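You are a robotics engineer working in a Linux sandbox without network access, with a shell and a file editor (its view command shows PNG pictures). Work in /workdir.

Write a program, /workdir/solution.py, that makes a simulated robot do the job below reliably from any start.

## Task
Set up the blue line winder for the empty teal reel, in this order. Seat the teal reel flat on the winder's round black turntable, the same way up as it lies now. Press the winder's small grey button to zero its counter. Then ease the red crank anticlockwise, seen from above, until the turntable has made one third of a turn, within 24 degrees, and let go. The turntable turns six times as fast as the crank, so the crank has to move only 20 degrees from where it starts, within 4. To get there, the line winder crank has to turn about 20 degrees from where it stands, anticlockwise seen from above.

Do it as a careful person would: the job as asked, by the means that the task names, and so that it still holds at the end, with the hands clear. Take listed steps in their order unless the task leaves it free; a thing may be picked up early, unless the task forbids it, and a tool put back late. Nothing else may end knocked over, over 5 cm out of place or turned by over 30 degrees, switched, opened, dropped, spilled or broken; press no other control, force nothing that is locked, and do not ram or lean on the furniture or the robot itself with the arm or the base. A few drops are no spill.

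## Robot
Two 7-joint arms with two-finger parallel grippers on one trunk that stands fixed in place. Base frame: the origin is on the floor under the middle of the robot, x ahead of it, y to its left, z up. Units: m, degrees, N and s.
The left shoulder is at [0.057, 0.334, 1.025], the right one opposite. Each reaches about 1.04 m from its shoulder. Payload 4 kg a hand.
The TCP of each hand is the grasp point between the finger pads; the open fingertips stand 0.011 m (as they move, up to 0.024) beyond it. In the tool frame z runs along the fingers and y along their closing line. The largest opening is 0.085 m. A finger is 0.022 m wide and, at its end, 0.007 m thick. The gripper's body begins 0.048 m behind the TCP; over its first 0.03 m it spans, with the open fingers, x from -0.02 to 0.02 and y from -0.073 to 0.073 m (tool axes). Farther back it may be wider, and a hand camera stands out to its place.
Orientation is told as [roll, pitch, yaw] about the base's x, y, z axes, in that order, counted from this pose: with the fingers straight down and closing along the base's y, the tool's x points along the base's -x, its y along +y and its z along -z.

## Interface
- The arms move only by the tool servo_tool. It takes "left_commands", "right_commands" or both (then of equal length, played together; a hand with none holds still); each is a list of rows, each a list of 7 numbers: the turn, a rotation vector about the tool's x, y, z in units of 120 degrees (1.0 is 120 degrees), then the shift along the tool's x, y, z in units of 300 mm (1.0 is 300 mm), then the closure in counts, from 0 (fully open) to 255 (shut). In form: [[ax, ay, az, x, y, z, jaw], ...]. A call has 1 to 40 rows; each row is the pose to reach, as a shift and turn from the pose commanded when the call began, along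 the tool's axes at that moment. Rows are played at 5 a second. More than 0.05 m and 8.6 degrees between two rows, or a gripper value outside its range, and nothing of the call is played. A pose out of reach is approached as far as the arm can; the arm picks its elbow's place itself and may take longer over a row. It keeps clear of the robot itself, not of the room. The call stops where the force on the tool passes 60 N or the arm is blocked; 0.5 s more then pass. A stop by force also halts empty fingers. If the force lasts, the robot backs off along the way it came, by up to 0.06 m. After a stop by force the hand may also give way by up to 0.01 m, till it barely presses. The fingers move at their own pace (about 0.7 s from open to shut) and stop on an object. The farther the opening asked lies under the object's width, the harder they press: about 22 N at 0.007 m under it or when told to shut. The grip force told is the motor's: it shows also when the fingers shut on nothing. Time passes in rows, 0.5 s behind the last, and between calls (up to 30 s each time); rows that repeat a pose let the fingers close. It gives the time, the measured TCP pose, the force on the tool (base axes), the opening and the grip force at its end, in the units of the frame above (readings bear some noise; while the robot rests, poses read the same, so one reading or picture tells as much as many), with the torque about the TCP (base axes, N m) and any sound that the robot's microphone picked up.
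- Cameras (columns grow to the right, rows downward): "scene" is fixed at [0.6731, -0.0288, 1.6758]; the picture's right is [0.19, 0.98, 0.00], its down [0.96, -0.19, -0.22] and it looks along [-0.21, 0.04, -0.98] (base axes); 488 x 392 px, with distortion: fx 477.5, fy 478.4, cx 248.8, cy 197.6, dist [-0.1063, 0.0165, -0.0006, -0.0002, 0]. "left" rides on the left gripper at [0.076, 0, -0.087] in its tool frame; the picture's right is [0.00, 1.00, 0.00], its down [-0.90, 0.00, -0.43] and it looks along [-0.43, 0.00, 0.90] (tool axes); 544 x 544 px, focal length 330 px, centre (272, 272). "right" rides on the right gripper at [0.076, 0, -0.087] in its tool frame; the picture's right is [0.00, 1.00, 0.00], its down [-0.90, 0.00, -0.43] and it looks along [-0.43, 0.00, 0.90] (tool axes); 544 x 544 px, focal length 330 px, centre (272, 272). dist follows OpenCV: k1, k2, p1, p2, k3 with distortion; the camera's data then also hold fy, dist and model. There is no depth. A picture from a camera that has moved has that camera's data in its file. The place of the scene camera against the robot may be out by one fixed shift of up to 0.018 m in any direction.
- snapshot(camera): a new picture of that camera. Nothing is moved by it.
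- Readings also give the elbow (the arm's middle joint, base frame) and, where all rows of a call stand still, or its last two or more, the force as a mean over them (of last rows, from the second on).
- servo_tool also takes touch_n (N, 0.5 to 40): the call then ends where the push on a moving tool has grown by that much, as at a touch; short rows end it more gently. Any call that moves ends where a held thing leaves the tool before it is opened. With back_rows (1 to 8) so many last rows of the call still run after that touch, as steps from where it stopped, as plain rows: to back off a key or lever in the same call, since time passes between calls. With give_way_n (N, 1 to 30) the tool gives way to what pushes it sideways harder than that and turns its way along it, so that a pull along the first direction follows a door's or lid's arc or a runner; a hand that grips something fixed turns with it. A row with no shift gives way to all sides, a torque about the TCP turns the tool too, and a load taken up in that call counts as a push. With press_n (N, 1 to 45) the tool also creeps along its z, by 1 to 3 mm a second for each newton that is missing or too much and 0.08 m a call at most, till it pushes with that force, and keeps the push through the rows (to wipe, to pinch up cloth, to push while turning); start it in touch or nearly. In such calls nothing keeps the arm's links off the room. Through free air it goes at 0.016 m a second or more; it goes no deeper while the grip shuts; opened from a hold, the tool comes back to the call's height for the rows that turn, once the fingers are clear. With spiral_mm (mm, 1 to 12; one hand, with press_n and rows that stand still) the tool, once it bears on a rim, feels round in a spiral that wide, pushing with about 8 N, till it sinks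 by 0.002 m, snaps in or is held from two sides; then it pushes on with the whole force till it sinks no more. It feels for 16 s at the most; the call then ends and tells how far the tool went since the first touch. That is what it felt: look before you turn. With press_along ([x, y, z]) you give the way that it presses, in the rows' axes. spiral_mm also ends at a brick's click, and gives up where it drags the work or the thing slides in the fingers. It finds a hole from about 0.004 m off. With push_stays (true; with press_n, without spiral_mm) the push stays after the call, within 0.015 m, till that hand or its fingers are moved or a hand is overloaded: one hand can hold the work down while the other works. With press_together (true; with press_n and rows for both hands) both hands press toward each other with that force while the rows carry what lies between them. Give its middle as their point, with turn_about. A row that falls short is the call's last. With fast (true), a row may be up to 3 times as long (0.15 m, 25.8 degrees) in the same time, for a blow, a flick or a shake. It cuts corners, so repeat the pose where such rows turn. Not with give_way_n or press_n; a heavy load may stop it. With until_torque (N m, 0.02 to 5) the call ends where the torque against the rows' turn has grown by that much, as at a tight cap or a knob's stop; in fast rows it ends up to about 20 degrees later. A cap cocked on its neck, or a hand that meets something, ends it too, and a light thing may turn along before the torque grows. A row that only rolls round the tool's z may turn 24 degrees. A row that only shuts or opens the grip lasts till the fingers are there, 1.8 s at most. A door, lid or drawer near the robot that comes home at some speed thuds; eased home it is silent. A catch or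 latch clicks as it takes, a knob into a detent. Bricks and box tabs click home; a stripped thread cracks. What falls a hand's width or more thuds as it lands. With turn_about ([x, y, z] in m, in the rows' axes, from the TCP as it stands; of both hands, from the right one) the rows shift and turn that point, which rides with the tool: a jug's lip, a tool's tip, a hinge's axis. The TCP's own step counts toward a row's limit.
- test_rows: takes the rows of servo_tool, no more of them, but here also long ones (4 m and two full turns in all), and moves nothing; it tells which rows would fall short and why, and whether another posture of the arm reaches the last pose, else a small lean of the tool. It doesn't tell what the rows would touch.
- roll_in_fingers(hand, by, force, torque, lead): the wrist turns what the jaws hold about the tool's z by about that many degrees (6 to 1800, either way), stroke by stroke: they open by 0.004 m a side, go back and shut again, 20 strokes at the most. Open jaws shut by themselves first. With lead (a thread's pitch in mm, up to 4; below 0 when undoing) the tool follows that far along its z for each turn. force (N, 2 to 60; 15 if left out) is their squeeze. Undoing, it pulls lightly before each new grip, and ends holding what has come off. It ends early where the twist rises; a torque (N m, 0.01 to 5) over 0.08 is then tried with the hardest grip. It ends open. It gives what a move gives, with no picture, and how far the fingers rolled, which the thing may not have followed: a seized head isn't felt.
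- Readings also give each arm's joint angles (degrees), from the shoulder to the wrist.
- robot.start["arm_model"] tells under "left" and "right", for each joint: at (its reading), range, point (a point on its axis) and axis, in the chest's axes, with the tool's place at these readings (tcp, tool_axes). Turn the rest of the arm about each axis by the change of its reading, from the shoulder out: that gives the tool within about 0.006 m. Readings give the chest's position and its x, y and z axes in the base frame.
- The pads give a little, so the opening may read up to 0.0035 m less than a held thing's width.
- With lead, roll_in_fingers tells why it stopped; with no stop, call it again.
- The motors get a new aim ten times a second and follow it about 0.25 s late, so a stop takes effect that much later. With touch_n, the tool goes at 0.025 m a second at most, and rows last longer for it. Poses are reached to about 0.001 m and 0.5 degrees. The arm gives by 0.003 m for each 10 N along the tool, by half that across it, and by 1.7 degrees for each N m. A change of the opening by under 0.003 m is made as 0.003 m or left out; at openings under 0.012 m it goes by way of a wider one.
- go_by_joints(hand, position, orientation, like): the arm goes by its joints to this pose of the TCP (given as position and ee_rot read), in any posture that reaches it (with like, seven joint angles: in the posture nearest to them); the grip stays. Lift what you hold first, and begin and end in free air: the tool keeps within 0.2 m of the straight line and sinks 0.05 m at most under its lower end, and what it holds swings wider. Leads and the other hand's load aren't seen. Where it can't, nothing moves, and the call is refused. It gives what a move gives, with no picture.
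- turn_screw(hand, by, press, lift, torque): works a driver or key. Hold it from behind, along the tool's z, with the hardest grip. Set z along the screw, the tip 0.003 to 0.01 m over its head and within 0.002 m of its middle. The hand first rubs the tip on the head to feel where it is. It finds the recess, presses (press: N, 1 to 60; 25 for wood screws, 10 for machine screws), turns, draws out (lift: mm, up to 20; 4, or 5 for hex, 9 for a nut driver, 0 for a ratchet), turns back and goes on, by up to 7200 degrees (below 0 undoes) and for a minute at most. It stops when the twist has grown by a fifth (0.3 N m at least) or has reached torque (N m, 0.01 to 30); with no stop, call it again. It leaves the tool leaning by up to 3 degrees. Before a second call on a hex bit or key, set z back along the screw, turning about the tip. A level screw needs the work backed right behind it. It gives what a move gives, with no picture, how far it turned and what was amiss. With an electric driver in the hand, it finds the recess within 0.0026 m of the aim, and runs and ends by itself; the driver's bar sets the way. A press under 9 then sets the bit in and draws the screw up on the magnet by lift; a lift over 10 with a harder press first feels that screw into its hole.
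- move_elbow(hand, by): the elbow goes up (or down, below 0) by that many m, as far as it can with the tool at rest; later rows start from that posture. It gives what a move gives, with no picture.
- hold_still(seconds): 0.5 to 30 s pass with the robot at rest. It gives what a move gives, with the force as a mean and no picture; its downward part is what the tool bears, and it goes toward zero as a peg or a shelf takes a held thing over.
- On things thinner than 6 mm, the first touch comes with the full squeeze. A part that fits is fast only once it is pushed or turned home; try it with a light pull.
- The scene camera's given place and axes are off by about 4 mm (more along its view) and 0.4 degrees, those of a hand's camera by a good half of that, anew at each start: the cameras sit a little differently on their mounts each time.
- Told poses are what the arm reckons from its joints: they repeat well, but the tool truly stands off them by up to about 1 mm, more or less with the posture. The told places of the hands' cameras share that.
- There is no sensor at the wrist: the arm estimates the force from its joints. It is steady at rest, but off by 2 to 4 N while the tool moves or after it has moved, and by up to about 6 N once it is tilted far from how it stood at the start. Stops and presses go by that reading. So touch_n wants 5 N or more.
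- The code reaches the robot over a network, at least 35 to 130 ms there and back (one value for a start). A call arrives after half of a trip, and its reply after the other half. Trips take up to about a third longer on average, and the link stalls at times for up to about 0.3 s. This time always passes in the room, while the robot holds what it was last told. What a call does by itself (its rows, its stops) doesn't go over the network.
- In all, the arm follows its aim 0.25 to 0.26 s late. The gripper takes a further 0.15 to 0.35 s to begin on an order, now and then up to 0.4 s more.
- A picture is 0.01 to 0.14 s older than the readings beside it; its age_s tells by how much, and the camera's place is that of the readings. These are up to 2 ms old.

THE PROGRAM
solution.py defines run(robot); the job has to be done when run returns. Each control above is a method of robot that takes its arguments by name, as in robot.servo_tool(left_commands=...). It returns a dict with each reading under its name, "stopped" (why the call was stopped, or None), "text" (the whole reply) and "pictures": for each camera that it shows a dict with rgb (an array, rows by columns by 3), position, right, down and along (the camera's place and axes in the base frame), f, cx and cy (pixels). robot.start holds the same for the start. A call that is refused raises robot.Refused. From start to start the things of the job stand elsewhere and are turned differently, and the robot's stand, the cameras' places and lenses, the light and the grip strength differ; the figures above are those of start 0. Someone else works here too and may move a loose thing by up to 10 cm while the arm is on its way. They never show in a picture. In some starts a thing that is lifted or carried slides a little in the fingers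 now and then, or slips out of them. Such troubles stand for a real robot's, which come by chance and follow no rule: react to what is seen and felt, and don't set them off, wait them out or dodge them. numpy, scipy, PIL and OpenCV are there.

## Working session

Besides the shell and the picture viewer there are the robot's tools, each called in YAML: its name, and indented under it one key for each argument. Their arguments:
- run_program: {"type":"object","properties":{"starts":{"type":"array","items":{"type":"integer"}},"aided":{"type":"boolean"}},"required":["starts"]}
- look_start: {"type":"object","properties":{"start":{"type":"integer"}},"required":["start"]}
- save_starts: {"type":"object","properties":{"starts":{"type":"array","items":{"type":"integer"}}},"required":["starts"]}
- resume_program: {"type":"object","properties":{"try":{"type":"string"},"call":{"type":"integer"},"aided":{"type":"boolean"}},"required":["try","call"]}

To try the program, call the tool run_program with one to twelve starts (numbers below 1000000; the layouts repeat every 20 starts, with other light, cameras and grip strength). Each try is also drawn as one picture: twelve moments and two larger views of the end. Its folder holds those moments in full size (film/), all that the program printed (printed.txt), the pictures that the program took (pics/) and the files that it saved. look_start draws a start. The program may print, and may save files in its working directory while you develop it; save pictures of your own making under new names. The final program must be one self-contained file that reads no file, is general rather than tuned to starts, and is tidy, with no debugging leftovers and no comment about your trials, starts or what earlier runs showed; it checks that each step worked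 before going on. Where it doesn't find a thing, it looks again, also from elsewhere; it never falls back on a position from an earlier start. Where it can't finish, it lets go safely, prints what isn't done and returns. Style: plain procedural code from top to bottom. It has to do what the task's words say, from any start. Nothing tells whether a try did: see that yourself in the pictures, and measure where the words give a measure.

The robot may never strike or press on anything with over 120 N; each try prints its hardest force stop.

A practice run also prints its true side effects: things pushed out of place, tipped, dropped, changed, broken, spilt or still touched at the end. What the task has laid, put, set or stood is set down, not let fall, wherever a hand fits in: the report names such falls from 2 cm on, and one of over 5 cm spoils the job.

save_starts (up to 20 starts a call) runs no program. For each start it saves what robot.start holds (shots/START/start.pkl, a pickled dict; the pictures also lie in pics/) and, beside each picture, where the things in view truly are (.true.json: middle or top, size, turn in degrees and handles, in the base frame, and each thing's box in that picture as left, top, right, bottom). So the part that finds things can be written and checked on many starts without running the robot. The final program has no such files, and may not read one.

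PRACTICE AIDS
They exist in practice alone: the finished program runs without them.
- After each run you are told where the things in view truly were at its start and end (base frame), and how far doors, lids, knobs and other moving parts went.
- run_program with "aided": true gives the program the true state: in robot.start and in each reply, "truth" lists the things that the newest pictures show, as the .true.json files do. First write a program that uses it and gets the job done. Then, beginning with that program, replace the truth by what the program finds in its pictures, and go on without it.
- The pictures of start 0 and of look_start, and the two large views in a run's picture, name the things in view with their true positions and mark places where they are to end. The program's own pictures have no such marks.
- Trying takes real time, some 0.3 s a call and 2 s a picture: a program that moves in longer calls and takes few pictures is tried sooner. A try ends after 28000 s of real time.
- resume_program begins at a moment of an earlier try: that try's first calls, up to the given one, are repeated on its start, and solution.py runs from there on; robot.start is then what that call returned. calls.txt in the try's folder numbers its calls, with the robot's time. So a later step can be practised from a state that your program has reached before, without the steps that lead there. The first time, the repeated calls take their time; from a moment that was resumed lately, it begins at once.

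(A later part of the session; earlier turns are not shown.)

```bash
cd /workdir && wc -l solution.py && grep -n "LOG\|truth\|open(" solution.py | head; sed -n 1,430p solution.py
```

```text
839 solution.py
"""Seat the teal reel on the line winder, zero the counter, ease the crank 20 degrees on.

The reel is wider than the jaws, so it is carried by its knob. The hands work rolled half
a turn and leaning forward: that adds reach and points their cameras straight down.
Lengths are in metres, angles in degrees and forces in newtons. A pose is a pair (position, axes).
"""
from contextlib import suppress
from itertools import chain
from types import SimpleNamespace

import cv2
import numpy as np
from scipy.spatial.transform import Rotation

UP = np.array([0.0, 0.0, 1.0])

# The winder, from the middle of the turntable's floor; x points away from its front edge.
BASE_FRONT, BASE_HEIGHT = -0.075, 0.034
DISH_RADIUS, DISH_LIP, DISH_HEIGHT = 0.05, 0.006, 0.009
SEAT_PITCH = 30.0  # the turntable takes the reel only at whole steps of this from its white line
BUTTON, BUTTON_RADIUS = np.array([-0.055, -0.16, 0.0]), 0.008
HUB, HUB_RADIUS = np.array([0.02, -0.14, 0.05]), 0.011
CRANK_ARM, HANDLE_RADIUS, HANDLE_LENGTH, HANDLE_TOP = 0.05, 0.008, 0.04, 0.094
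SPOOL, SPOOL_RADIUS, SPOOL_HEIGHT = np.array([0.06, -0.05, 0.07]), 0.03, 0.02

# The reel, from the middle of its underside; x points to its knob.
REEL_RADIUS, REEL_HEIGHT, FOOT_RADIUS = 0.045, 0.028, 0.058
REEL_MIDDLE, SPOKES = REEL_HEIGHT / 2 * UP, range(0, 360, 40)
KNOB, KNOB_WIDTH, KNOB_HEIGHT = np.array([0.031, 0.0, REEL_HEIGHT]), 0.009, 0.018

# The robot. Points of the hand are in the tool's axes.
SHOULDER, HOME = np.array([0.057, 0.334, 1.025]), np.array([0.54, 0.33, 1.12])
WRIST, REACH = np.array([0.0, 0.0, -0.31]), 0.705
LEAN, WIDE = 30.0, 0.085
FINGERS_DOWN = np.diag([-1.0, 1.0, -1.0])
TCP, CAMERA = np.zeros(3), np.array([0.076, 0.0, -0.087])
TIP, PINCH, CLASP = np.array([-0.011, 0.0, 0.024]), np.array([-0.008, 0.0, 0.024]), np.array([0.0, 0.0, 0.012])

# Heights over the turntable's floor: of a camera whose hand clears the winder, and of the carried reel.
LOOK_HEIGHT, CARRY_HEIGHT = 0.26, 0.014

CRANK_TURN, TOUCH, TRIES = 20.0, 7.0, 5


class Trouble(Exception):
    """A step that could not be done."""


# ---------------------------------------------------------------- geometry

def spin(axis, angle):
    return Rotation.from_euler(axis, angle, degrees=True).as_matrix()


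def wrap(angle):
    return (angle + 180.0) % 360.0 - 180.0


def bearing(vector):
    return np.degrees(np.arctan2(vector[1], vector[0]))


def tilt(axes):
    return np.degrees(np.arccos(np.clip(axes[2, 2], -1.0, 1.0)))


def levelling(axes):
    """The shortest turn that stands the z of these axes upright."""
    return Rotation.align_vectors([UP], [axes[:, 2]])[0].as_matrix()


def yaw(axes):
    return bearing(levelling(axes) @ axes[:, 0])


def placed(pose, points):
    return pose[0] + np.asarray(points) @ pose[1].T


def joined(pose, inner):
    """The pose of something that has the inner pose in the axes of this one."""
    return placed(pose, inner[0]), pose[1] @ inner[1]


def within_axes(pose, other):
    """The other pose told in the axes of this one."""
    return pose[1].T @ (other[0] - pose[0]), pose[1].T @ other[1]


def apart(one, other):
    """The distance between two points as seen from above."""
    return np.linalg.norm((one - other)[:2])


def excess(vector, limit):
    """The part of a vector that goes beyond this length."""
    return vector * (1 - limit / max(np.linalg.norm(vector), limit))


def box(xs, ys, zs):
    return np.array([[x, y, z] for x in xs for y in ys for z in zs])


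def cylinder(radius, heights, sides=24):
    angles = np.arange(sides) * 2 * np.pi / sides
    return np.array([[radius * np.cos(a), radius * np.sin(a), z] for z in heights for a in angles])


def reel_parts():
    """The reel's teal parts and, last, its black knob, as convex sets of corners."""
    parts = [cylinder(0.019, (0.003, 0.025)), cylinder(0.009, (REEL_HEIGHT, 0.031)),
             box((-0.0286, 0.0286), (0.0445, 0.0499), (0.0107, 0.0199))]
    for z in (0.0027, 0.0265):
        rim = box((0.0409, 0.0439), (-0.0068, 0.0068), (z,))
        spoke = box((0.0, 0.0429), (-0.0019, 0.0019), (z - 0.0006, z + 0.0006))
        parts += [rim @ spin("z", a).T for a in range(9, 360, 18)]
        parts += [spoke @ spin("z", a).T for a in SPOKES]
    return parts + [KNOB + cylinder(KNOB_WIDTH / 2, (0.0, KNOB_HEIGHT))]


REEL_PARTS = reel_parts()
REEL_CORNERS = np.vstack(REEL_PARTS)
REEL_SPLITS = np.cumsum([len(part) for part in REEL_PARTS])[:-1]


# ---------------------------------------------------------------- pictures

def camera_axes(pic):
    return np.array([pic["right"], pic["down"], pic["along"]]).T


def project(pic, points):
    """Pixels (column, row) at which points show."""
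    seen = (np.asarray(points) - pic["position"]) @ camera_axes(pic)
    flat = np.clip(seen[..., :2] / np.maximum(seen[..., 2:], 1e-3), -3.0, 3.0)
    k1, k2 = pic.get("dist", (0.0, 0.0))[:2]
    square = np.minimum((flat ** 2).sum(-1, keepdims=True), 1.0)
    flat = flat * (1 + k1 * square + k2 * square ** 2)
    return flat * [pic["f"], pic.get("fy", pic["f"])] + [pic["cx"] - 0.5, pic["cy"] - 0.5]


def at_height(pic, point, z):
    """Where the line of sight to a point passes this height."""
    ray = point - pic["position"]
    return pic["position"] + ray * (z - pic["position"][2]) / ray[2]


def sample(image, pixels):
    pixels = pixels.astype(np.float32)
    return cv2.remap(image, pixels[..., 0], pixels[..., 1], cv2.INTER_LINEAR)


def blur(image, sigma):
    return cv2.GaussianBlur(np.asarray(image, np.float32), (0, 0), sigma)


def grid(middle, half, cell, z):
    """A level square of points; rows run along x and columns along y."""
    steps = np.arange(-round(half / cell), round(half / cell) + 1) * cell
    xs, ys = np.meshgrid(middle[0] + steps, middle[1] + steps, indexing="ij")
    return np.dstack([xs, ys, np.full_like(xs, z)])


def channels(pic):
    return cv2.split(blur(pic["rgb"], 0.5))


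def tealness(pic):
    """1 on the reel's teal and 0 elsewhere."""
    red, green, blue = channels(pic)
    return np.clip(((green - red - np.abs(blue - green)) / (green + 30) - 0.12) / 0.16, 0, 1)


def redness(pic):
    red, green, blue = channels(pic)
    return red - 2 * green + blue


def greyness(pic):
    """High on bare metal and grey, low on the winder's blue."""
    red, _, blue = channels(pic)
    return red - 0.7 * blue


def darkness(pic):
    return -channels(pic)[2]


def edge_slopes(feature, sigma):
    return np.dstack(np.gradient(blur(feature, sigma))[::-1])


def fit_round(pic, feature, top, radius, height, within):
    """The middle of the top of an upright round part, inside which the feature is higher.

    The part's outline is slid onto the best edges near the guess and then fitted to them.
    Gives None where too little of the outline lies on edges.
    """
    slopes = edge_slopes(feature, 1.0)
    normals = cylinder(1.0, (0.0,), 60)[:, :2]
    shape = cylinder(radius, (0.0, -height), 120)

    def outline(middle):
        return middle + shape[np.argmax(normals @ project(pic, middle + shape).T, axis=1)]

    def edges(pixels):
        return -(sample(slopes, pixels) * normals).sum(-1)

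    def best_shift(middle):
        shifts = grid((0.0, 0.0), within, np.linalg.norm(middle - pic["position"]) / pic["f"], 0.0)
        shifts = shifts.reshape(-1, 1, 3)
        strength = edges(project(pic, outline(middle) + shifts))
        score = (np.sign(strength) * np.sqrt(np.abs(strength))).sum(1)
        return score.max(), middle + shifts[score.argmax(), 0]

    guesses = pic["position"] + np.outer(np.linspace(0.94, 1.06, 7), top - pic["position"])
    top = max(map(best_shift, guesses), key=lambda found: found[0])[1]
    for span in (4.0, 3.0, 2.5):
        points = outline(top)
        pixels, steps = project(pic, points), np.arange(-span, span + 0.01, 0.1)
        strength = cv2.blur(edges(pixels + steps[:, None, None] * normals), (1, 11))
        offset, peak = steps[strength.argmax(0)], strength.max(0)
        usable = (peak > max(1.5, 0.25 * np.median(peak))) & (np.abs(offset) < span - 0.05)
        gains = np.stack([((project(pic, points + 1e-4 * move) - pixels) * normals).sum(1) / 1e-4
                          for move in np.eye(3)], axis=1)
        miss = offset
        for softness in (2.0, 1.0, 0.5, 0.5):
            weight = usable / np.sqrt(1 + (miss / softness) ** 2)
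            change = np.linalg.lstsq(gains * weight[:, None], offset * weight, rcond=None)[0]
            miss = offset - gains @ change
        top = top + change
    return top if np.mean(usable & (np.abs(miss) < 1.0)) > 0.5 else None


def fit_dish(pic, middle, within):
    """The middle of the turntable's floor, or None."""
    top = fit_round(pic, darkness(pic), middle + DISH_LIP * UP, DISH_RADIUS, DISH_HEIGHT, within)
    return None if top is None else top - DISH_LIP * UP


def mark_angle(pic, dish):
    """The direction of the white line on the turntable's floor, or None where it does not show."""
    points = grid(dish, 0.04, 0.0005, dish[2])
    inside = np.linalg.norm(points - dish, axis=2) < 0.04
    light = sample(channels(pic)[0], project(pic, points))[inside]
    white = points[inside][light >= (np.median(light) + light.max()) / 2]
    spreads, ways = np.linalg.eigh(np.cov(white[:, :2].T, bias=True))
    return bearing(ways[:, 1]) if spreads[0] < 0.002 ** 2 and spreads[1] > 0.007 ** 2 else None


def fit_stud(pic, feature, top, radius, height, within):
    """Like fit_round for a part too small to show its distance: it keeps the height guessed."""
    seen = fit_round(pic, feature, top, radius, height, within)
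    return None if seen is None else at_height(pic, seen, top[2])


def fit_crank(pic, hub, handle, within):
    """The tops of the crank's hub and handle, or None."""
    hub = fit_stud(pic, greyness(pic), hub, HUB_RADIUS, 0.0, within)
    handle = fit_stud(pic, redness(pic), handle, HANDLE_RADIUS, HANDLE_LENGTH, within)
    if hub is None or handle is None or abs(apart(handle, hub) - CRANK_ARM) > 0.007:
        return None
    return hub, handle


def spot_handle(pic, hub):
    """The reddest place on the circle that the handle's top runs on."""
    circle = hub + cylinder(CRANK_ARM, (HANDLE_TOP - HUB[2],), 90)
    return circle[sample(blur(redness(pic), 5), project(pic, circle[None])).argmax()]


def slit_column(pic):
    """The column of the dark slit between the lighter pads of the shut fingers."""
    row = int(pic["cy"] + 0.2 * pic["f"])
    light = np.log(blur(pic["rgb"], 0.7)[row - 14:row + 14].mean(axis=(0, 2)) + 10)
    columns = pic["cx"] + np.arange(-18, 18, 0.25)

    def mean_at(offsets):
        return np.interp(columns[:, None] + offsets, np.arange(len(light)), light).mean(1)

    pads = np.minimum(mean_at(np.arange(4, 11)), mean_at(-np.arange(4, 11)))
    contrast = pads - mean_at(np.array([-1, 0, 1]))
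    return columns[contrast.argmax()] if contrast.max() > 0.15 else None


def spool_rays(pic):
    """Lines of sight to the largest yellow-green blobs."""
    red, green, blue = channels(pic)
    yellow = (green > 0.87 * red) & (blue < 0.75 * green) & (green > 1.1 * np.median(green))
    solid = cv2.morphologyEx(yellow.astype(np.uint8), cv2.MORPH_OPEN, np.ones((9, 9), np.uint8))
    _, _, stats, middles = cv2.connectedComponentsWithStats(solid)
    lens = np.array([[pic["f"], 0, pic["cx"] - 0.5], [0, pic.get("fy", pic["f"]), pic["cy"] - 0.5], [0, 0, 1]])
    rays = []
    for blob in 1 + np.argsort(-stats[1:, cv2.CC_STAT_AREA])[:4]:
        flat = cv2.undistortPoints(middles[blob].reshape(1, 1, 2), lens, pic.get("dist")).ravel()
        rays.append(camera_axes(pic) @ [*flat, 1.0])
    return rays, yellow.astype(np.float32)


def spot_winder(pic):
    """The winder's pose from its yellow spool, black turntable and blue base, or None."""
    red, _, blue = channels(pic)
    light, bluish = blur(np.log(blue + 10), 1.5), (blue > 0.97 * red).astype(np.float32)
    rays, yellow = spool_rays(pic)
    ring = cylinder(1.0, (0.0,))
    base = np.array([[x, y, 0.0] for x in np.linspace(-0.06, 0.06, 5) for y in np.linspace(-0.17, -0.08, 5)])
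    spool = SPOOL - SPOOL_HEIGHT / 2 * UP
    turns = spin("z", np.arange(0, 360, 4))

    def seen(image, spot, points):
        return sample(image, project(pic, spot + (points - spool) @ turns.transpose(0, 2, 1)))

    best, best_score = None, 0.25
    for ray in rays:
        for distance in np.exp(np.arange(np.log(0.12), np.log(1.3), 0.02)):
            spot = pic["position"] + distance * ray
            size = (seen(yellow, spot, spool + 0.8 * SPOOL_RADIUS * ring).mean(1)
                    - seen(yellow, spot, spool + 1.25 * SPOOL_RADIUS * ring).mean(1))
            if size.max() < 0.4:
                continue
            rim = (seen(light, spot, 1.12 * DISH_RADIUS * ring)
                   - seen(light, spot, 0.88 * DISH_RADIUS * ring))
            score = size * np.clip(rim / 0.7, -1, 1).mean(1) * seen(bluish, spot, base).mean(1)
            if score.max() > best_score:
                best, best_score = (spot, turns[score.argmax()]), score.max()
    if best is None:
        return None
    spot, axes = best
    dish = fit_dish(pic, spot - axes @ spool, 0.01)
    if dish is None:
        return None
    spot = at_height(pic, spot, dish[2] + spool[2])
    return dish, spin("z", bearing(spot - dish) - bearing(spool))


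def spot_reel(pic, z):
    """Roughly where the reel lies on a surface at about this height, or None."""
    cell = 0.003
    points = grid((0.65, 0.0), 0.6, cell, z + REEL_HEIGHT / 2)
    view = sample(tealness(pic), project(pic, points))
    disc = np.linalg.norm(grid((0.0, 0.0), REEL_RADIUS, cell, 0.0), axis=2) < REEL_RADIUS
    _, share, _, (column, row) = cv2.minMaxLoc(blur(cv2.filter2D(view, -1, disc / disc.sum()), 2))
    return np.array([*points[row, column, :2], z]) if share > 0.15 else None


def draw_reel(pic, pose, corner, size):
    """How much of each pixel of a square window the reel's teal covers at this pose."""
    fine = 3
    pixels = (project(pic, placed(pose, REEL_CORNERS)) - corner + 0.5) * fine - 0.5
    canvas = np.zeros((size * fine, size * fine), np.uint8)
    *teal, knob = np.split(np.round(pixels * 16).astype(np.int32), REEL_SPLITS)
    for part in teal:
        cv2.fillConvexPoly(canvas, cv2.convexHull(part), 255, cv2.LINE_8, 4)
    cv2.fillConvexPoly(canvas, cv2.convexHull(knob), 0, cv2.LINE_8, 4)
    return cv2.resize(canvas, (size, size), interpolation=cv2.INTER_AREA) / np.float32(255)


def reel_window(pic, corner, size):
    """How much teal each pixel of a square window shows, and whether the reel could show there."""
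    window = corner + np.dstack(np.meshgrid(np.arange(size), np.arange(size)))
    red, green, blue = (sample(channel, window) for channel in channels(pic))
    chroma = np.maximum(2 * green - red - blue, 0)
    weight = sample(tealness(pic), window) * chroma
    strength = [blur(part, size / 20) + 0.05 * part.mean() for part in (weight * chroma + 1e-2, weight + 1e-4)]
    yellow = (chroma > 25) & (red > 0.8 * green) & (blue < 0.75 * green)
    aside, below = np.moveaxis((window - [pic["cx"], pic["cy"]]) / pic["f"], 2, 0)
    fingers = (below > 0.06) & (np.abs(aside) < 4.5 * pic["opening"] + 0.07 + 0.7 * below) | (below > 0.3)
    hidden = fingers | (green == 0) & (red == 0) | (blur(yellow, 2) > 0.1)
    return np.minimum(chroma * strength[1] / strength[0], 1.2), (~hidden).astype(np.float32)


def refine_reel(pic, pose):
    """Fit the drawn reel to the picture from this pose; gives how well they match, and the pose."""
    pixel = ((pose[0] - pic["position"]) @ pic["along"]) / pic["f"]
    size = int(0.14 / pixel)
    corner = np.round(project(pic, placed(pose, REEL_MIDDLE))) - size // 2
    seen, in_sight = reel_window(pic, corner, size)

    def misfit(pose, softness):
        drawn = draw_reel(pic, pose, corner, size)
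        return blur((drawn - seen) * in_sight, softness / pixel)[::2, ::2].ravel()

    def nudged(pose, step):
        turned = Rotation.from_rotvec(step[3:] / REEL_RADIUS).as_matrix() @ pose[1]
        return placed(pose, REEL_MIDDLE) + step[:3] - turned @ REEL_MIDDLE, turned

    def improved(pose, softness, free, rounds):
        probes = np.diag([1, 1, 3, 2, 2, 1])[free] * softness / 2
        for _ in range(rounds):
            gains = [(misfit(nudged(pose, probe), softness) - misfit(nudged(pose, -probe), softness)) / 2
                     for probe in probes]
            gains.append(blur(seen * in_sight, softness / pixel)[::2, ::2].ravel())
            step = np.linalg.lstsq(np.array(gains).T, -misfit(pose, softness), rcond=1e-4)[0][:-1]
            pose = nudged(pose, np.clip(step, -4, 4) @ probes)
            if np.abs(step).max() < 0.2:
                break
        return pose

    every = list(range(6))
    pose = improved(pose, 0.003, [0, 1, 2, 5], 5)
    pose = improved(pose, 0.0018, every, 6)
    pose = min(((pose[0], pose[1] @ spin("z", spoke)) for spoke in SPOKES),
               key=lambda turned: (misfit(turned, 0.001) ** 2).sum())
    pose = improved(pose, 0.001, every, 6)
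    pose = improved(pose, 0.0006, every, 4)
    drawn = blur(draw_reel(pic, pose, corner, size), 1.0)
    return np.corrcoef(drawn[in_sight > 0], seen[in_sight > 0])[0, 1], pose


def rough_reels(pic, position):
    """The best rough poses near a position, over all yaws: level first, then leaning more and more."""
    middle = position + REEL_MIDDLE
    pixel = ((middle - pic["position"]) @ pic["along"]) / pic["f"]
    size, margin = int(0.14 / pixel), int(0.03 / pixel)
    corner = np.round(project(pic, middle)) - size // 2
    seen, in_sight = reel_window(pic, corner - margin, size + 2 * margin)
    seen = blur(seen * in_sight, 0.0015 / pixel)

    def best_shift(axes, higher):
        place = at_height(pic, middle, middle[2] + higher) - axes @ REEL_MIDDLE
        drawn = blur(draw_reel(pic, (place, axes), corner, size), 0.0015 / pixel)
        gain = (2 * cv2.matchTemplate(seen, drawn, cv2.TM_CCORR)
                - cv2.matchTemplate(in_sight, drawn ** 2, cv2.TM_CCORR))
        _, score, _, shift = cv2.minMaxLoc(gain)
        return score, (place + camera_axes(pic)[:, :2] @ (np.array(shift) - margin) * pixel, axes)

    for lean, ways, heights in ((0, 1, (-0.015, 0.0, 0.015)), (15, 6, (0.0,)), (28, 8, (0.0,)), (42, 12, (0.0,))):
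        leans = Rotation.from_rotvec(cylinder(lean, (0.0,), ways), degrees=True).as_matrix()
        tried = [best_shift(axes @ spin("z", turn), higher)
                 for axes in leans for turn in range(0, 360, 12) for higher in heights]
```

```bash
cd /workdir && sed -n 430,839p solution.py
```

```text
                 for axes in leans for turn in range(0, 360, 12) for higher in heights]
        yield max(tried, key=lambda found: found[0])[1]


def fit_reel(pic, position, axes=None):
    """The reel's pose in a hand camera's picture, or None; it is sought near this position and these axes."""
    best_match, best = 0.85, None
    for start in chain([] if axes is None else [(position, axes)], rough_reels(pic, position)):
        match, pose = refine_reel(pic, start)
        if match > best_match:
            best_match, best = match, pose
        if match > 0.93:
            break
    return best


# ---------------------------------------------------------------- arms

def leaning(heading):
    """The tool's axes at work, with the fingers leaning toward this bearing."""
    return spin("z", heading) @ spin("y", -LEAN) @ FINGERS_DOWN @ spin("z", 180)


def ready_arm(robot, name):
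    """Roll a hand over into its resting pose, and give the record that its moves keep."""
    mirror = np.array([1, 1 if name == "left" else -1, 1])
    like = np.array(robot.start[name + "_joint angles"])
    like[6] -= np.copysign(180, like[6])
    reading = robot.go_by_joints(hand=name, position=(HOME * mirror).tolist(),
                                 orientation=[0, LEAN, 180], like=like.tolist())
    if reading["stopped"]:
        raise Trouble(f"the {name} arm did not reach its resting pose")
    return SimpleNamespace(robot=robot, name=name, shoulder=SHOULDER * mirror, home=HOME * mirror,
                           reading=reading, aim=(HOME * mirror, leaning(0)), opening=WIDE,
                           camera_offset=0.0, picture=None, held=None)


def nearest_arm(arms, point):
    return min(arms, key=lambda arm: apart(arm.shoulder, point))


def tool_pose(arm):
    turn = Rotation.from_euler("xyz", arm.reading[arm.name + "_ee_rot"], degrees=True)
    return np.array(arm.reading[arm.name + "_position"]), turn.as_matrix() @ FINGERS_DOWN


def grips(arm, width):
    return abs(arm.reading[arm.name + "_width"] - width) < 0.004


def overreach(arm, point, place, axes):
    """The shift by which it lies out of reach to have that point of the hand at this place."""
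    return excess(place + axes @ (WRIST - point) - arm.shoulder, REACH)


def best_heading(arm, point, place, wish, step=5, penalty=lambda heading: 0.0):
    """The heading at which the arm reaches the place, as few whole steps from the wish as can be."""
    def cost(heading):
        beyond = np.linalg.norm(overreach(arm, point, place, leaning(heading)))
        return abs(heading - wish) + penalty(heading) + 1e4 * beyond

    return min(np.arange((wish + 70) % step - 70, 70, step), key=cost)


def move(arm, point, place, axes=None, opening=None, step=0.03, turn=6.0, rest=1, **options):
    """Bring a point of the hand straight to a place; False if the hand stopped short of it."""
    start, old = arm.aim
    origin = placed(arm.aim, point)
    swing = Rotation.from_matrix(old.T @ (old if axes is None else axes)).as_rotvec(degrees=True)
    arm.opening = arm.opening if opening is None else opening

    def pose_at(share):
        turned = old @ Rotation.from_rotvec(swing * share, degrees=True).as_matrix()
        return origin + share * (place - origin) - turned @ point, turned

    count = int(min(max(np.linalg.norm(place - origin) / step, np.linalg.norm(swing) / turn) + 1, 40 - rest))
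    rows = [[*(swing * share / 120).tolist(), *(old.T @ (pose_at(share)[0] - start) / 0.3).tolist(),
             round(255 * (1 - arm.opening / WIDE))]
            for share in np.minimum(np.arange(1, count + rest + 1) / count, 1.0)]
    arm.reading = arm.robot.servo_tool(**{arm.name + "_commands": rows}, **options)
    reached = tool_pose(arm)
    shares = np.linspace(1, 0, 300 if arm.reading["stopped"] else 1)
    arm.aim = min(map(pose_at, shares), key=lambda pose: np.linalg.norm(pose[0] - reached[0]))
    if np.linalg.norm(reached[0] - arm.aim[0]) > 0.004:
        arm.aim = reached
        return False
    arm.aim = (arm.aim[0] + excess(reached[0] - arm.aim[0], 0.0008), arm.aim[1])
    return not arm.reading["stopped"]


def rise(arm, height, step=0.015):
    move(arm, TCP, arm.aim[0] + height * UP, step=step)


def lower(arm, depth, force=TOUCH, step=0.002):
    """Lower the hand gently; True if it met something before it had gone that deep."""
    return not move(arm, TCP, arm.aim[0] - depth * UP, step=step, rest=0, touch_n=force)


def set_fingers(arm, opening):
    move(arm, TCP, arm.aim[0], opening=opening, rest=3)


def let_go(arm):
    """Set down what the hand carries, open the fingers a little and draw them up."""
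    if arm.held is not None and grips(arm, KNOB_WIDTH):
        lower(arm, 0.07)
    arm.held = None
    if arm.opening == 0:
        set_fingers(arm, min(arm.reading[arm.name + "_width"] + 0.017, WIDE))
    rise(arm, 0.06)


def go_home(arm):
    move(arm, TCP, arm.home, leaning(0), WIDE)


def snapshot(arm):
    pic = arm.robot.snapshot(camera=arm.name)["pictures"][arm.name]
    arm.picture = {**pic, "position": pic["position"] + arm.camera_offset * pic["right"],
                   "opening": arm.reading[arm.name + "_width"]}
    return arm.picture


def calibrate_camera(arm):
    """Note how far to the side the camera sits, from where it shows the shut fingers meet."""
    set_fingers(arm, 0.0)
    pic = snapshot(arm)
    column = slit_column(pic)
    if column is not None:
        pad = placed(tool_pose(arm), [0.011, 0.0, 0.008])
        arm.camera_offset = (project(pic, pad)[0] - column) * ((pad - pic["position"]) @ pic["along"]) / pic["f"]
    set_fingers(arm, WIDE)


def scene_picture(robot):
    return robot.snapshot(camera="scene")["pictures"]["scene"]


def look(arm, target, camera_z, heading=0.0, behind=0.0, opening=WIDE):
    """A picture from over the target, or from so far behind it as to show it clear of the fingers."""
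    place = np.array([*target[:2], camera_z])
    axes = leaning(best_heading(arm, CAMERA, place, heading))
    place = place - behind * np.cross(UP, axes[:, 1])
    place[:2] -= 1.1 * overreach(arm, CAMERA, place, axes)[:2]
    move(arm, CAMERA, place, axes, opening, rest=2)
    return snapshot(arm)


def survey(arm):
    """Pictures of the whole table, for a thing that is not where it was expected."""
    yield scene_picture(arm.robot)
    for x, y in ((0.6, 0.3), (0.7, 0.1), (0.55, 0.0), (0.4, 0.2)):
        yield look(arm, (x, y * np.sign(arm.home[1])), HOME[2] + 0.1)
    go_home(arm)
    yield scene_picture(arm.robot)


# ---------------------------------------------------------------- finding things

def find_winder(arms):
    """The arm that is nearest to the turntable, and what its camera shows of the winder.

    The turntable is measured from straight over it, at the heading that the hand will have when it
    sets the reel in, so that the errors of the camera and the arm drop out.
    """
    for pic in survey(arms[0]):
        pose = spot_winder(pic)
        if pose is None:
            continue
        arm = nearest_arm(arms, pose[0])
        if arm is not arms[0]:
            go_home(arms[0])
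        pose = spot_winder(look(arm, placed(pose, SPOOL / 2), pose[0][2] + LOOK_HEIGHT + 0.04))
        if pose is not None:
            heading = best_heading(arm, PINCH, placed(pose, [0, -KNOB[0], REEL_HEIGHT]), yaw(pose[1]))
            pic = look(arm, pose[0], pose[0][2] + 0.18, heading)
            rise(arm, 0.08, step=0.03)
            dish = fit_dish(pic, pose[0], 0.008)
            mark = None if dish is None else mark_angle(pic, dish)
            if mark is not None:
                return arm, SimpleNamespace(pose=(dish, pose[1]), dish=dish, mark=mark, heading=heading)
        go_home(arm)
    raise Trouble("the winder is not to be seen")


def find_crank(arm, winder, angle):
    """The tops of the crank's hub and handle, seen from over where its arm is at this angle."""
    hub = placed(winder.pose, HUB)
    middle = hub + spin("z", angle) @ [CRANK_ARM / 2, 0, 0]
    for higher, behind in ((0.0, 0.0), (0.02, 0.03), (0.0, -0.02), (0.04, 0.06)):
        pic = look(arm, middle, winder.dish[2] + LOOK_HEIGHT + higher, wrap(angle - 180), behind)
        crank = fit_crank(pic, hub, spot_handle(pic, hub), 0.012)
        if crank is not None:
            return crank
    raise Trouble("the crank is not to be seen")


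def crank_angle(crank):
    hub, handle = crank
    return bearing(handle - hub)


def find_reel(arm, winder, guess):
    """The reel's pose: it is sought at the guess first and then all over the table."""
    level = winder.dish[2] - BASE_HEIGHT / 2
    for spot in chain([guess], (spot_reel(pic, level) for pic in survey(arm))):
        for behind in (0.05, 0.04, 0.06):
            if spot is None:
                break
            pic = look(arm, spot, winder.dish[2] + LOOK_HEIGHT, winder.heading, behind)
            expected, spot = spot, spot_reel(pic, level)
            if spot is not None and apart(spot, expected) < 0.035:
                reel = fit_reel(pic, spot)
                if reel is not None:
                    return reel
    raise Trouble("the teal reel is not to be seen")


def held_reel(arm):
    """The pose of the reel in the fingers, measured anew, or None if they have lost it."""
    if not grips(arm, KNOB_WIDTH):
        return None
    reel = fit_reel(snapshot(arm), *joined(tool_pose(arm), arm.held))
    if reel is not None:
        arm.held = within_axes(tool_pose(arm), reel)
    return reel


# ---------------------------------------------------------------- the reel

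def off_mark(winder, axes):
    """How far a reel with these axes is turned from the nearest yaw at which the turntable takes it."""
    return (yaw(axes) - winder.mark + SEAT_PITCH / 2) % SEAT_PITCH - SEAT_PITCH / 2


def is_seated(winder, reel):
    return apart(reel[0], winder.dish) < 0.0035 and reel[0][2] - winder.dish[2] < 0.003 and tilt(reel[1]) < 2.5


def pinch_axes(arm, winder, reel):
    """The tool's axes for a pinch that has the reel in sight and turned to fit the turntable."""
    def out_of_sight(heading):
        return 3 * max(0.0, 80 - abs(wrap(yaw(reel[1]) - heading)))

    wish = winder.heading + off_mark(winder, reel[1])
    heading = best_heading(arm, PINCH, placed(reel, KNOB), wish, SEAT_PITCH, out_of_sight)
    return levelling(reel[1]).T @ leaning(heading)


def take_reel(arm, winder, reel):
    """Pinch the reel's knob just over the spokes; False if that failed."""
    over_knob = KNOB + 0.03 * UP
    for _ in range(3):
        place = placed(reel, over_knob)
        move(arm, PINCH, place, pinch_axes(arm, winder, reel), KNOB_WIDTH + 0.017, rest=2)
        reel = fit_reel(snapshot(arm), *reel)
        if reel is None:
            return False
        if np.linalg.norm(placed(reel, over_knob) - place) < 0.005:
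            break
    knob, normal = placed(reel, KNOB), reel[1][:, 2]
    move(arm, PINCH, knob - 0.012 * normal, step=0.002, rest=0, touch_n=TOUCH)
    if abs((placed(arm.aim, PINCH) - knob) @ normal) > 0.011:
        return False
    move(arm, TCP, arm.aim[0] + 0.002 * normal)
    set_fingers(arm, 0.0)
    arm.held = within_axes(tool_pose(arm), reel)
    return held_reel(arm) is not None


def carry_reel(arm, winder, place):
    """Bring the reel to a place, level and turned to fit, and look at it there; None if it got lost."""
    axes = leaning(winder.heading)
    axes = levelling(axes @ arm.held[1]) @ axes
    move(arm, arm.held[0], place, spin("z", -off_mark(winder, axes @ arm.held[1])) @ axes, step=0.012, rest=2)
    return held_reel(arm)


def put_reel(arm, winder):
    """Lower the reel into the turntable, coming from the winder's front, as long as the fingers keep it."""
    front = placed(winder.pose, [BASE_FRONT - FOOT_RADIUS, 0.0, CARRY_HEIGHT])
    for nudge in [0.0, 0.0, *cylinder(0.0008, (0.0,), 3)]:
        rise(arm, front[2] - placed(arm.aim, arm.held[0])[2], step=0.008)
        if held_reel(arm) is None or carry_reel(arm, winder, front) is None:
            return
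        mark = mark_angle(arm.picture, winder.dish)
        winder.mark = winder.mark if mark is None else mark
        hover = winder.dish + nudge + CARRY_HEIGHT * UP
        for _ in range(TRIES):
            reel = carry_reel(arm, winder, hover)
            if reel is None:
                return
            if apart(reel[0], hover) < 0.0012 and tilt(reel[1]) < 1.5 and abs(off_mark(winder, reel[1])) < 1.5:
                break
        move(arm, arm.held[0], hover - (CARRY_HEIGHT + 0.007) * UP, step=0.0015, rest=0, touch_n=TOUCH)
        reel = held_reel(arm)
        if reel is None or is_seated(winder, reel):
            arm.held = None
            return


def seat_reel(arm, winder):
    """Move the reel until a picture shows it lying flat in the turntable."""
    guess = spot_reel(arm.robot.start["pictures"]["scene"], winder.dish[2] - BASE_HEIGHT)
    reel = find_reel(arm, winder, guess)
    for _ in range(2 * TRIES):
        guess = reel[0]
        if take_reel(arm, winder, reel):
            put_reel(arm, winder)
            guess = placed(arm.aim, PINCH) - reel[1] @ KNOB
        let_go(arm)
        reel = find_reel(arm, winder, guess)
        if is_seated(winder, reel):
            return
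    raise Trouble("the reel would not go into the turntable")


# ---------------------------------------------------------------- the button and the crank

def press_button(arm, winder, crank):
    """Press the button with the shut fingertips, from the side away from the handle, till it clicks."""
    guess = placed(winder.pose, BUTTON)
    heading = best_heading(arm, TIP, guess, np.clip(bearing(crank[1] - guess), -25, 25))
    for attempt in range(TRIES):
        pic = look(arm, guess, guess[2] + LOOK_HEIGHT, heading, 0.06 + 0.01 * attempt, opening=0.0)
        button = fit_stud(pic, greyness(pic), guess, BUTTON_RADIUS, 0.003, 0.01)
        if button is None:
            continue
        over = arm.aim[0]
        move(arm, TIP, button + 0.02 * UP, leaning(heading), step=0.02)
        lower(arm, 0.035, force=10, step=0.001)
        heard = arm.reading["text"]
        move(arm, TCP, arm.aim[0] - 0.0015 * UP, rest=2)
        heard += arm.reading["text"]
        rise(arm, 0.02, step=0.01)
        move(arm, TCP, over)
        if "click" in heard:
            return
    raise Trouble("the button did not click")


def swing_crank(arm, crank, angle):
    """Lead the gripped handle slowly round the hub, through this angle."""
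    hub, handle = crank
    pivot = handle + (hub - handle) * CRANK_ARM / apart(hub, handle)
    point = arm.aim[1].T @ (pivot - arm.aim[0])
    return move(arm, point, pivot, spin("z", angle) @ arm.aim[1], turn=1.0, rest=2, touch_n=25)


def turn_crank(arm, winder, first_angle):
    """Turn the crank by its handle until pictures show it at its goal, with the hand off it."""
    crank = find_crank(arm, winder, first_angle)
    goal = first_angle + wrap(crank_angle(crank) - first_angle) / 2 + CRANK_TURN
    for _ in range(TRIES):
        hub, handle = crank
        heading = best_heading(arm, CLASP, handle, bearing(hub - handle))
        move(arm, CLASP, handle + 0.025 * UP, leaning(heading), 0.04)
        if not lower(arm, 0.04, step=0.005):
            set_fingers(arm, 0.0)
            for _ in range(3):
                missing = wrap(goal - crank_angle(crank))
                if abs(missing) < 1.2 or not grips(arm, 2 * HANDLE_RADIUS):
                    break
                swing_crank(arm, crank, missing)
                handle = hub + spin("z", missing) @ (handle - hub)
                crank = fit_crank(snapshot(arm), hub, handle, 0.006)
                if crank is None:
                    break
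                hub, handle = crank
        let_go(arm)
        crank = find_crank(arm, winder, bearing(handle - hub))
        if abs(wrap(goal - crank_angle(crank))) < 2.0:
            return
    raise Trouble("the crank is not at its goal")


# ---------------------------------------------------------------- the job

def run(robot):
    undone = ["seating the reel", "zeroing the counter", "turning the crank"]
    arms = []
    try:
        for name in ("left", "right"):
            arms.append(ready_arm(robot, name))
            calibrate_camera(arms[-1])
        reel_arm, winder = find_winder(arms)
        crank = find_crank(reel_arm, winder, yaw(winder.pose[1]) + 180)
        seat_reel(reel_arm, winder)
        go_home(reel_arm)
        undone.pop(0)

        crank_arm = nearest_arm(arms, placed(winder.pose, BUTTON))
        press_button(crank_arm, winder, crank)
        undone.pop(0)

        turn_crank(crank_arm, winder, crank_angle(crank))
        go_home(crank_arm)
        undone = ["seating the reel"]

        if not is_seated(winder, find_reel(reel_arm, winder, winder.dish)):
            raise Trouble("the reel has come out of the turntable")
        go_home(reel_arm)
    except (Trouble, robot.Refused) as trouble:
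        print(f"Not done: {', '.join(undone)}; {trouble}.")
        for arm in arms:
            if np.linalg.norm(arm.aim[0] - arm.home) > 0.005:
                with suppress(robot.Refused):
                    let_go(arm)
                    go_home(arm)
```

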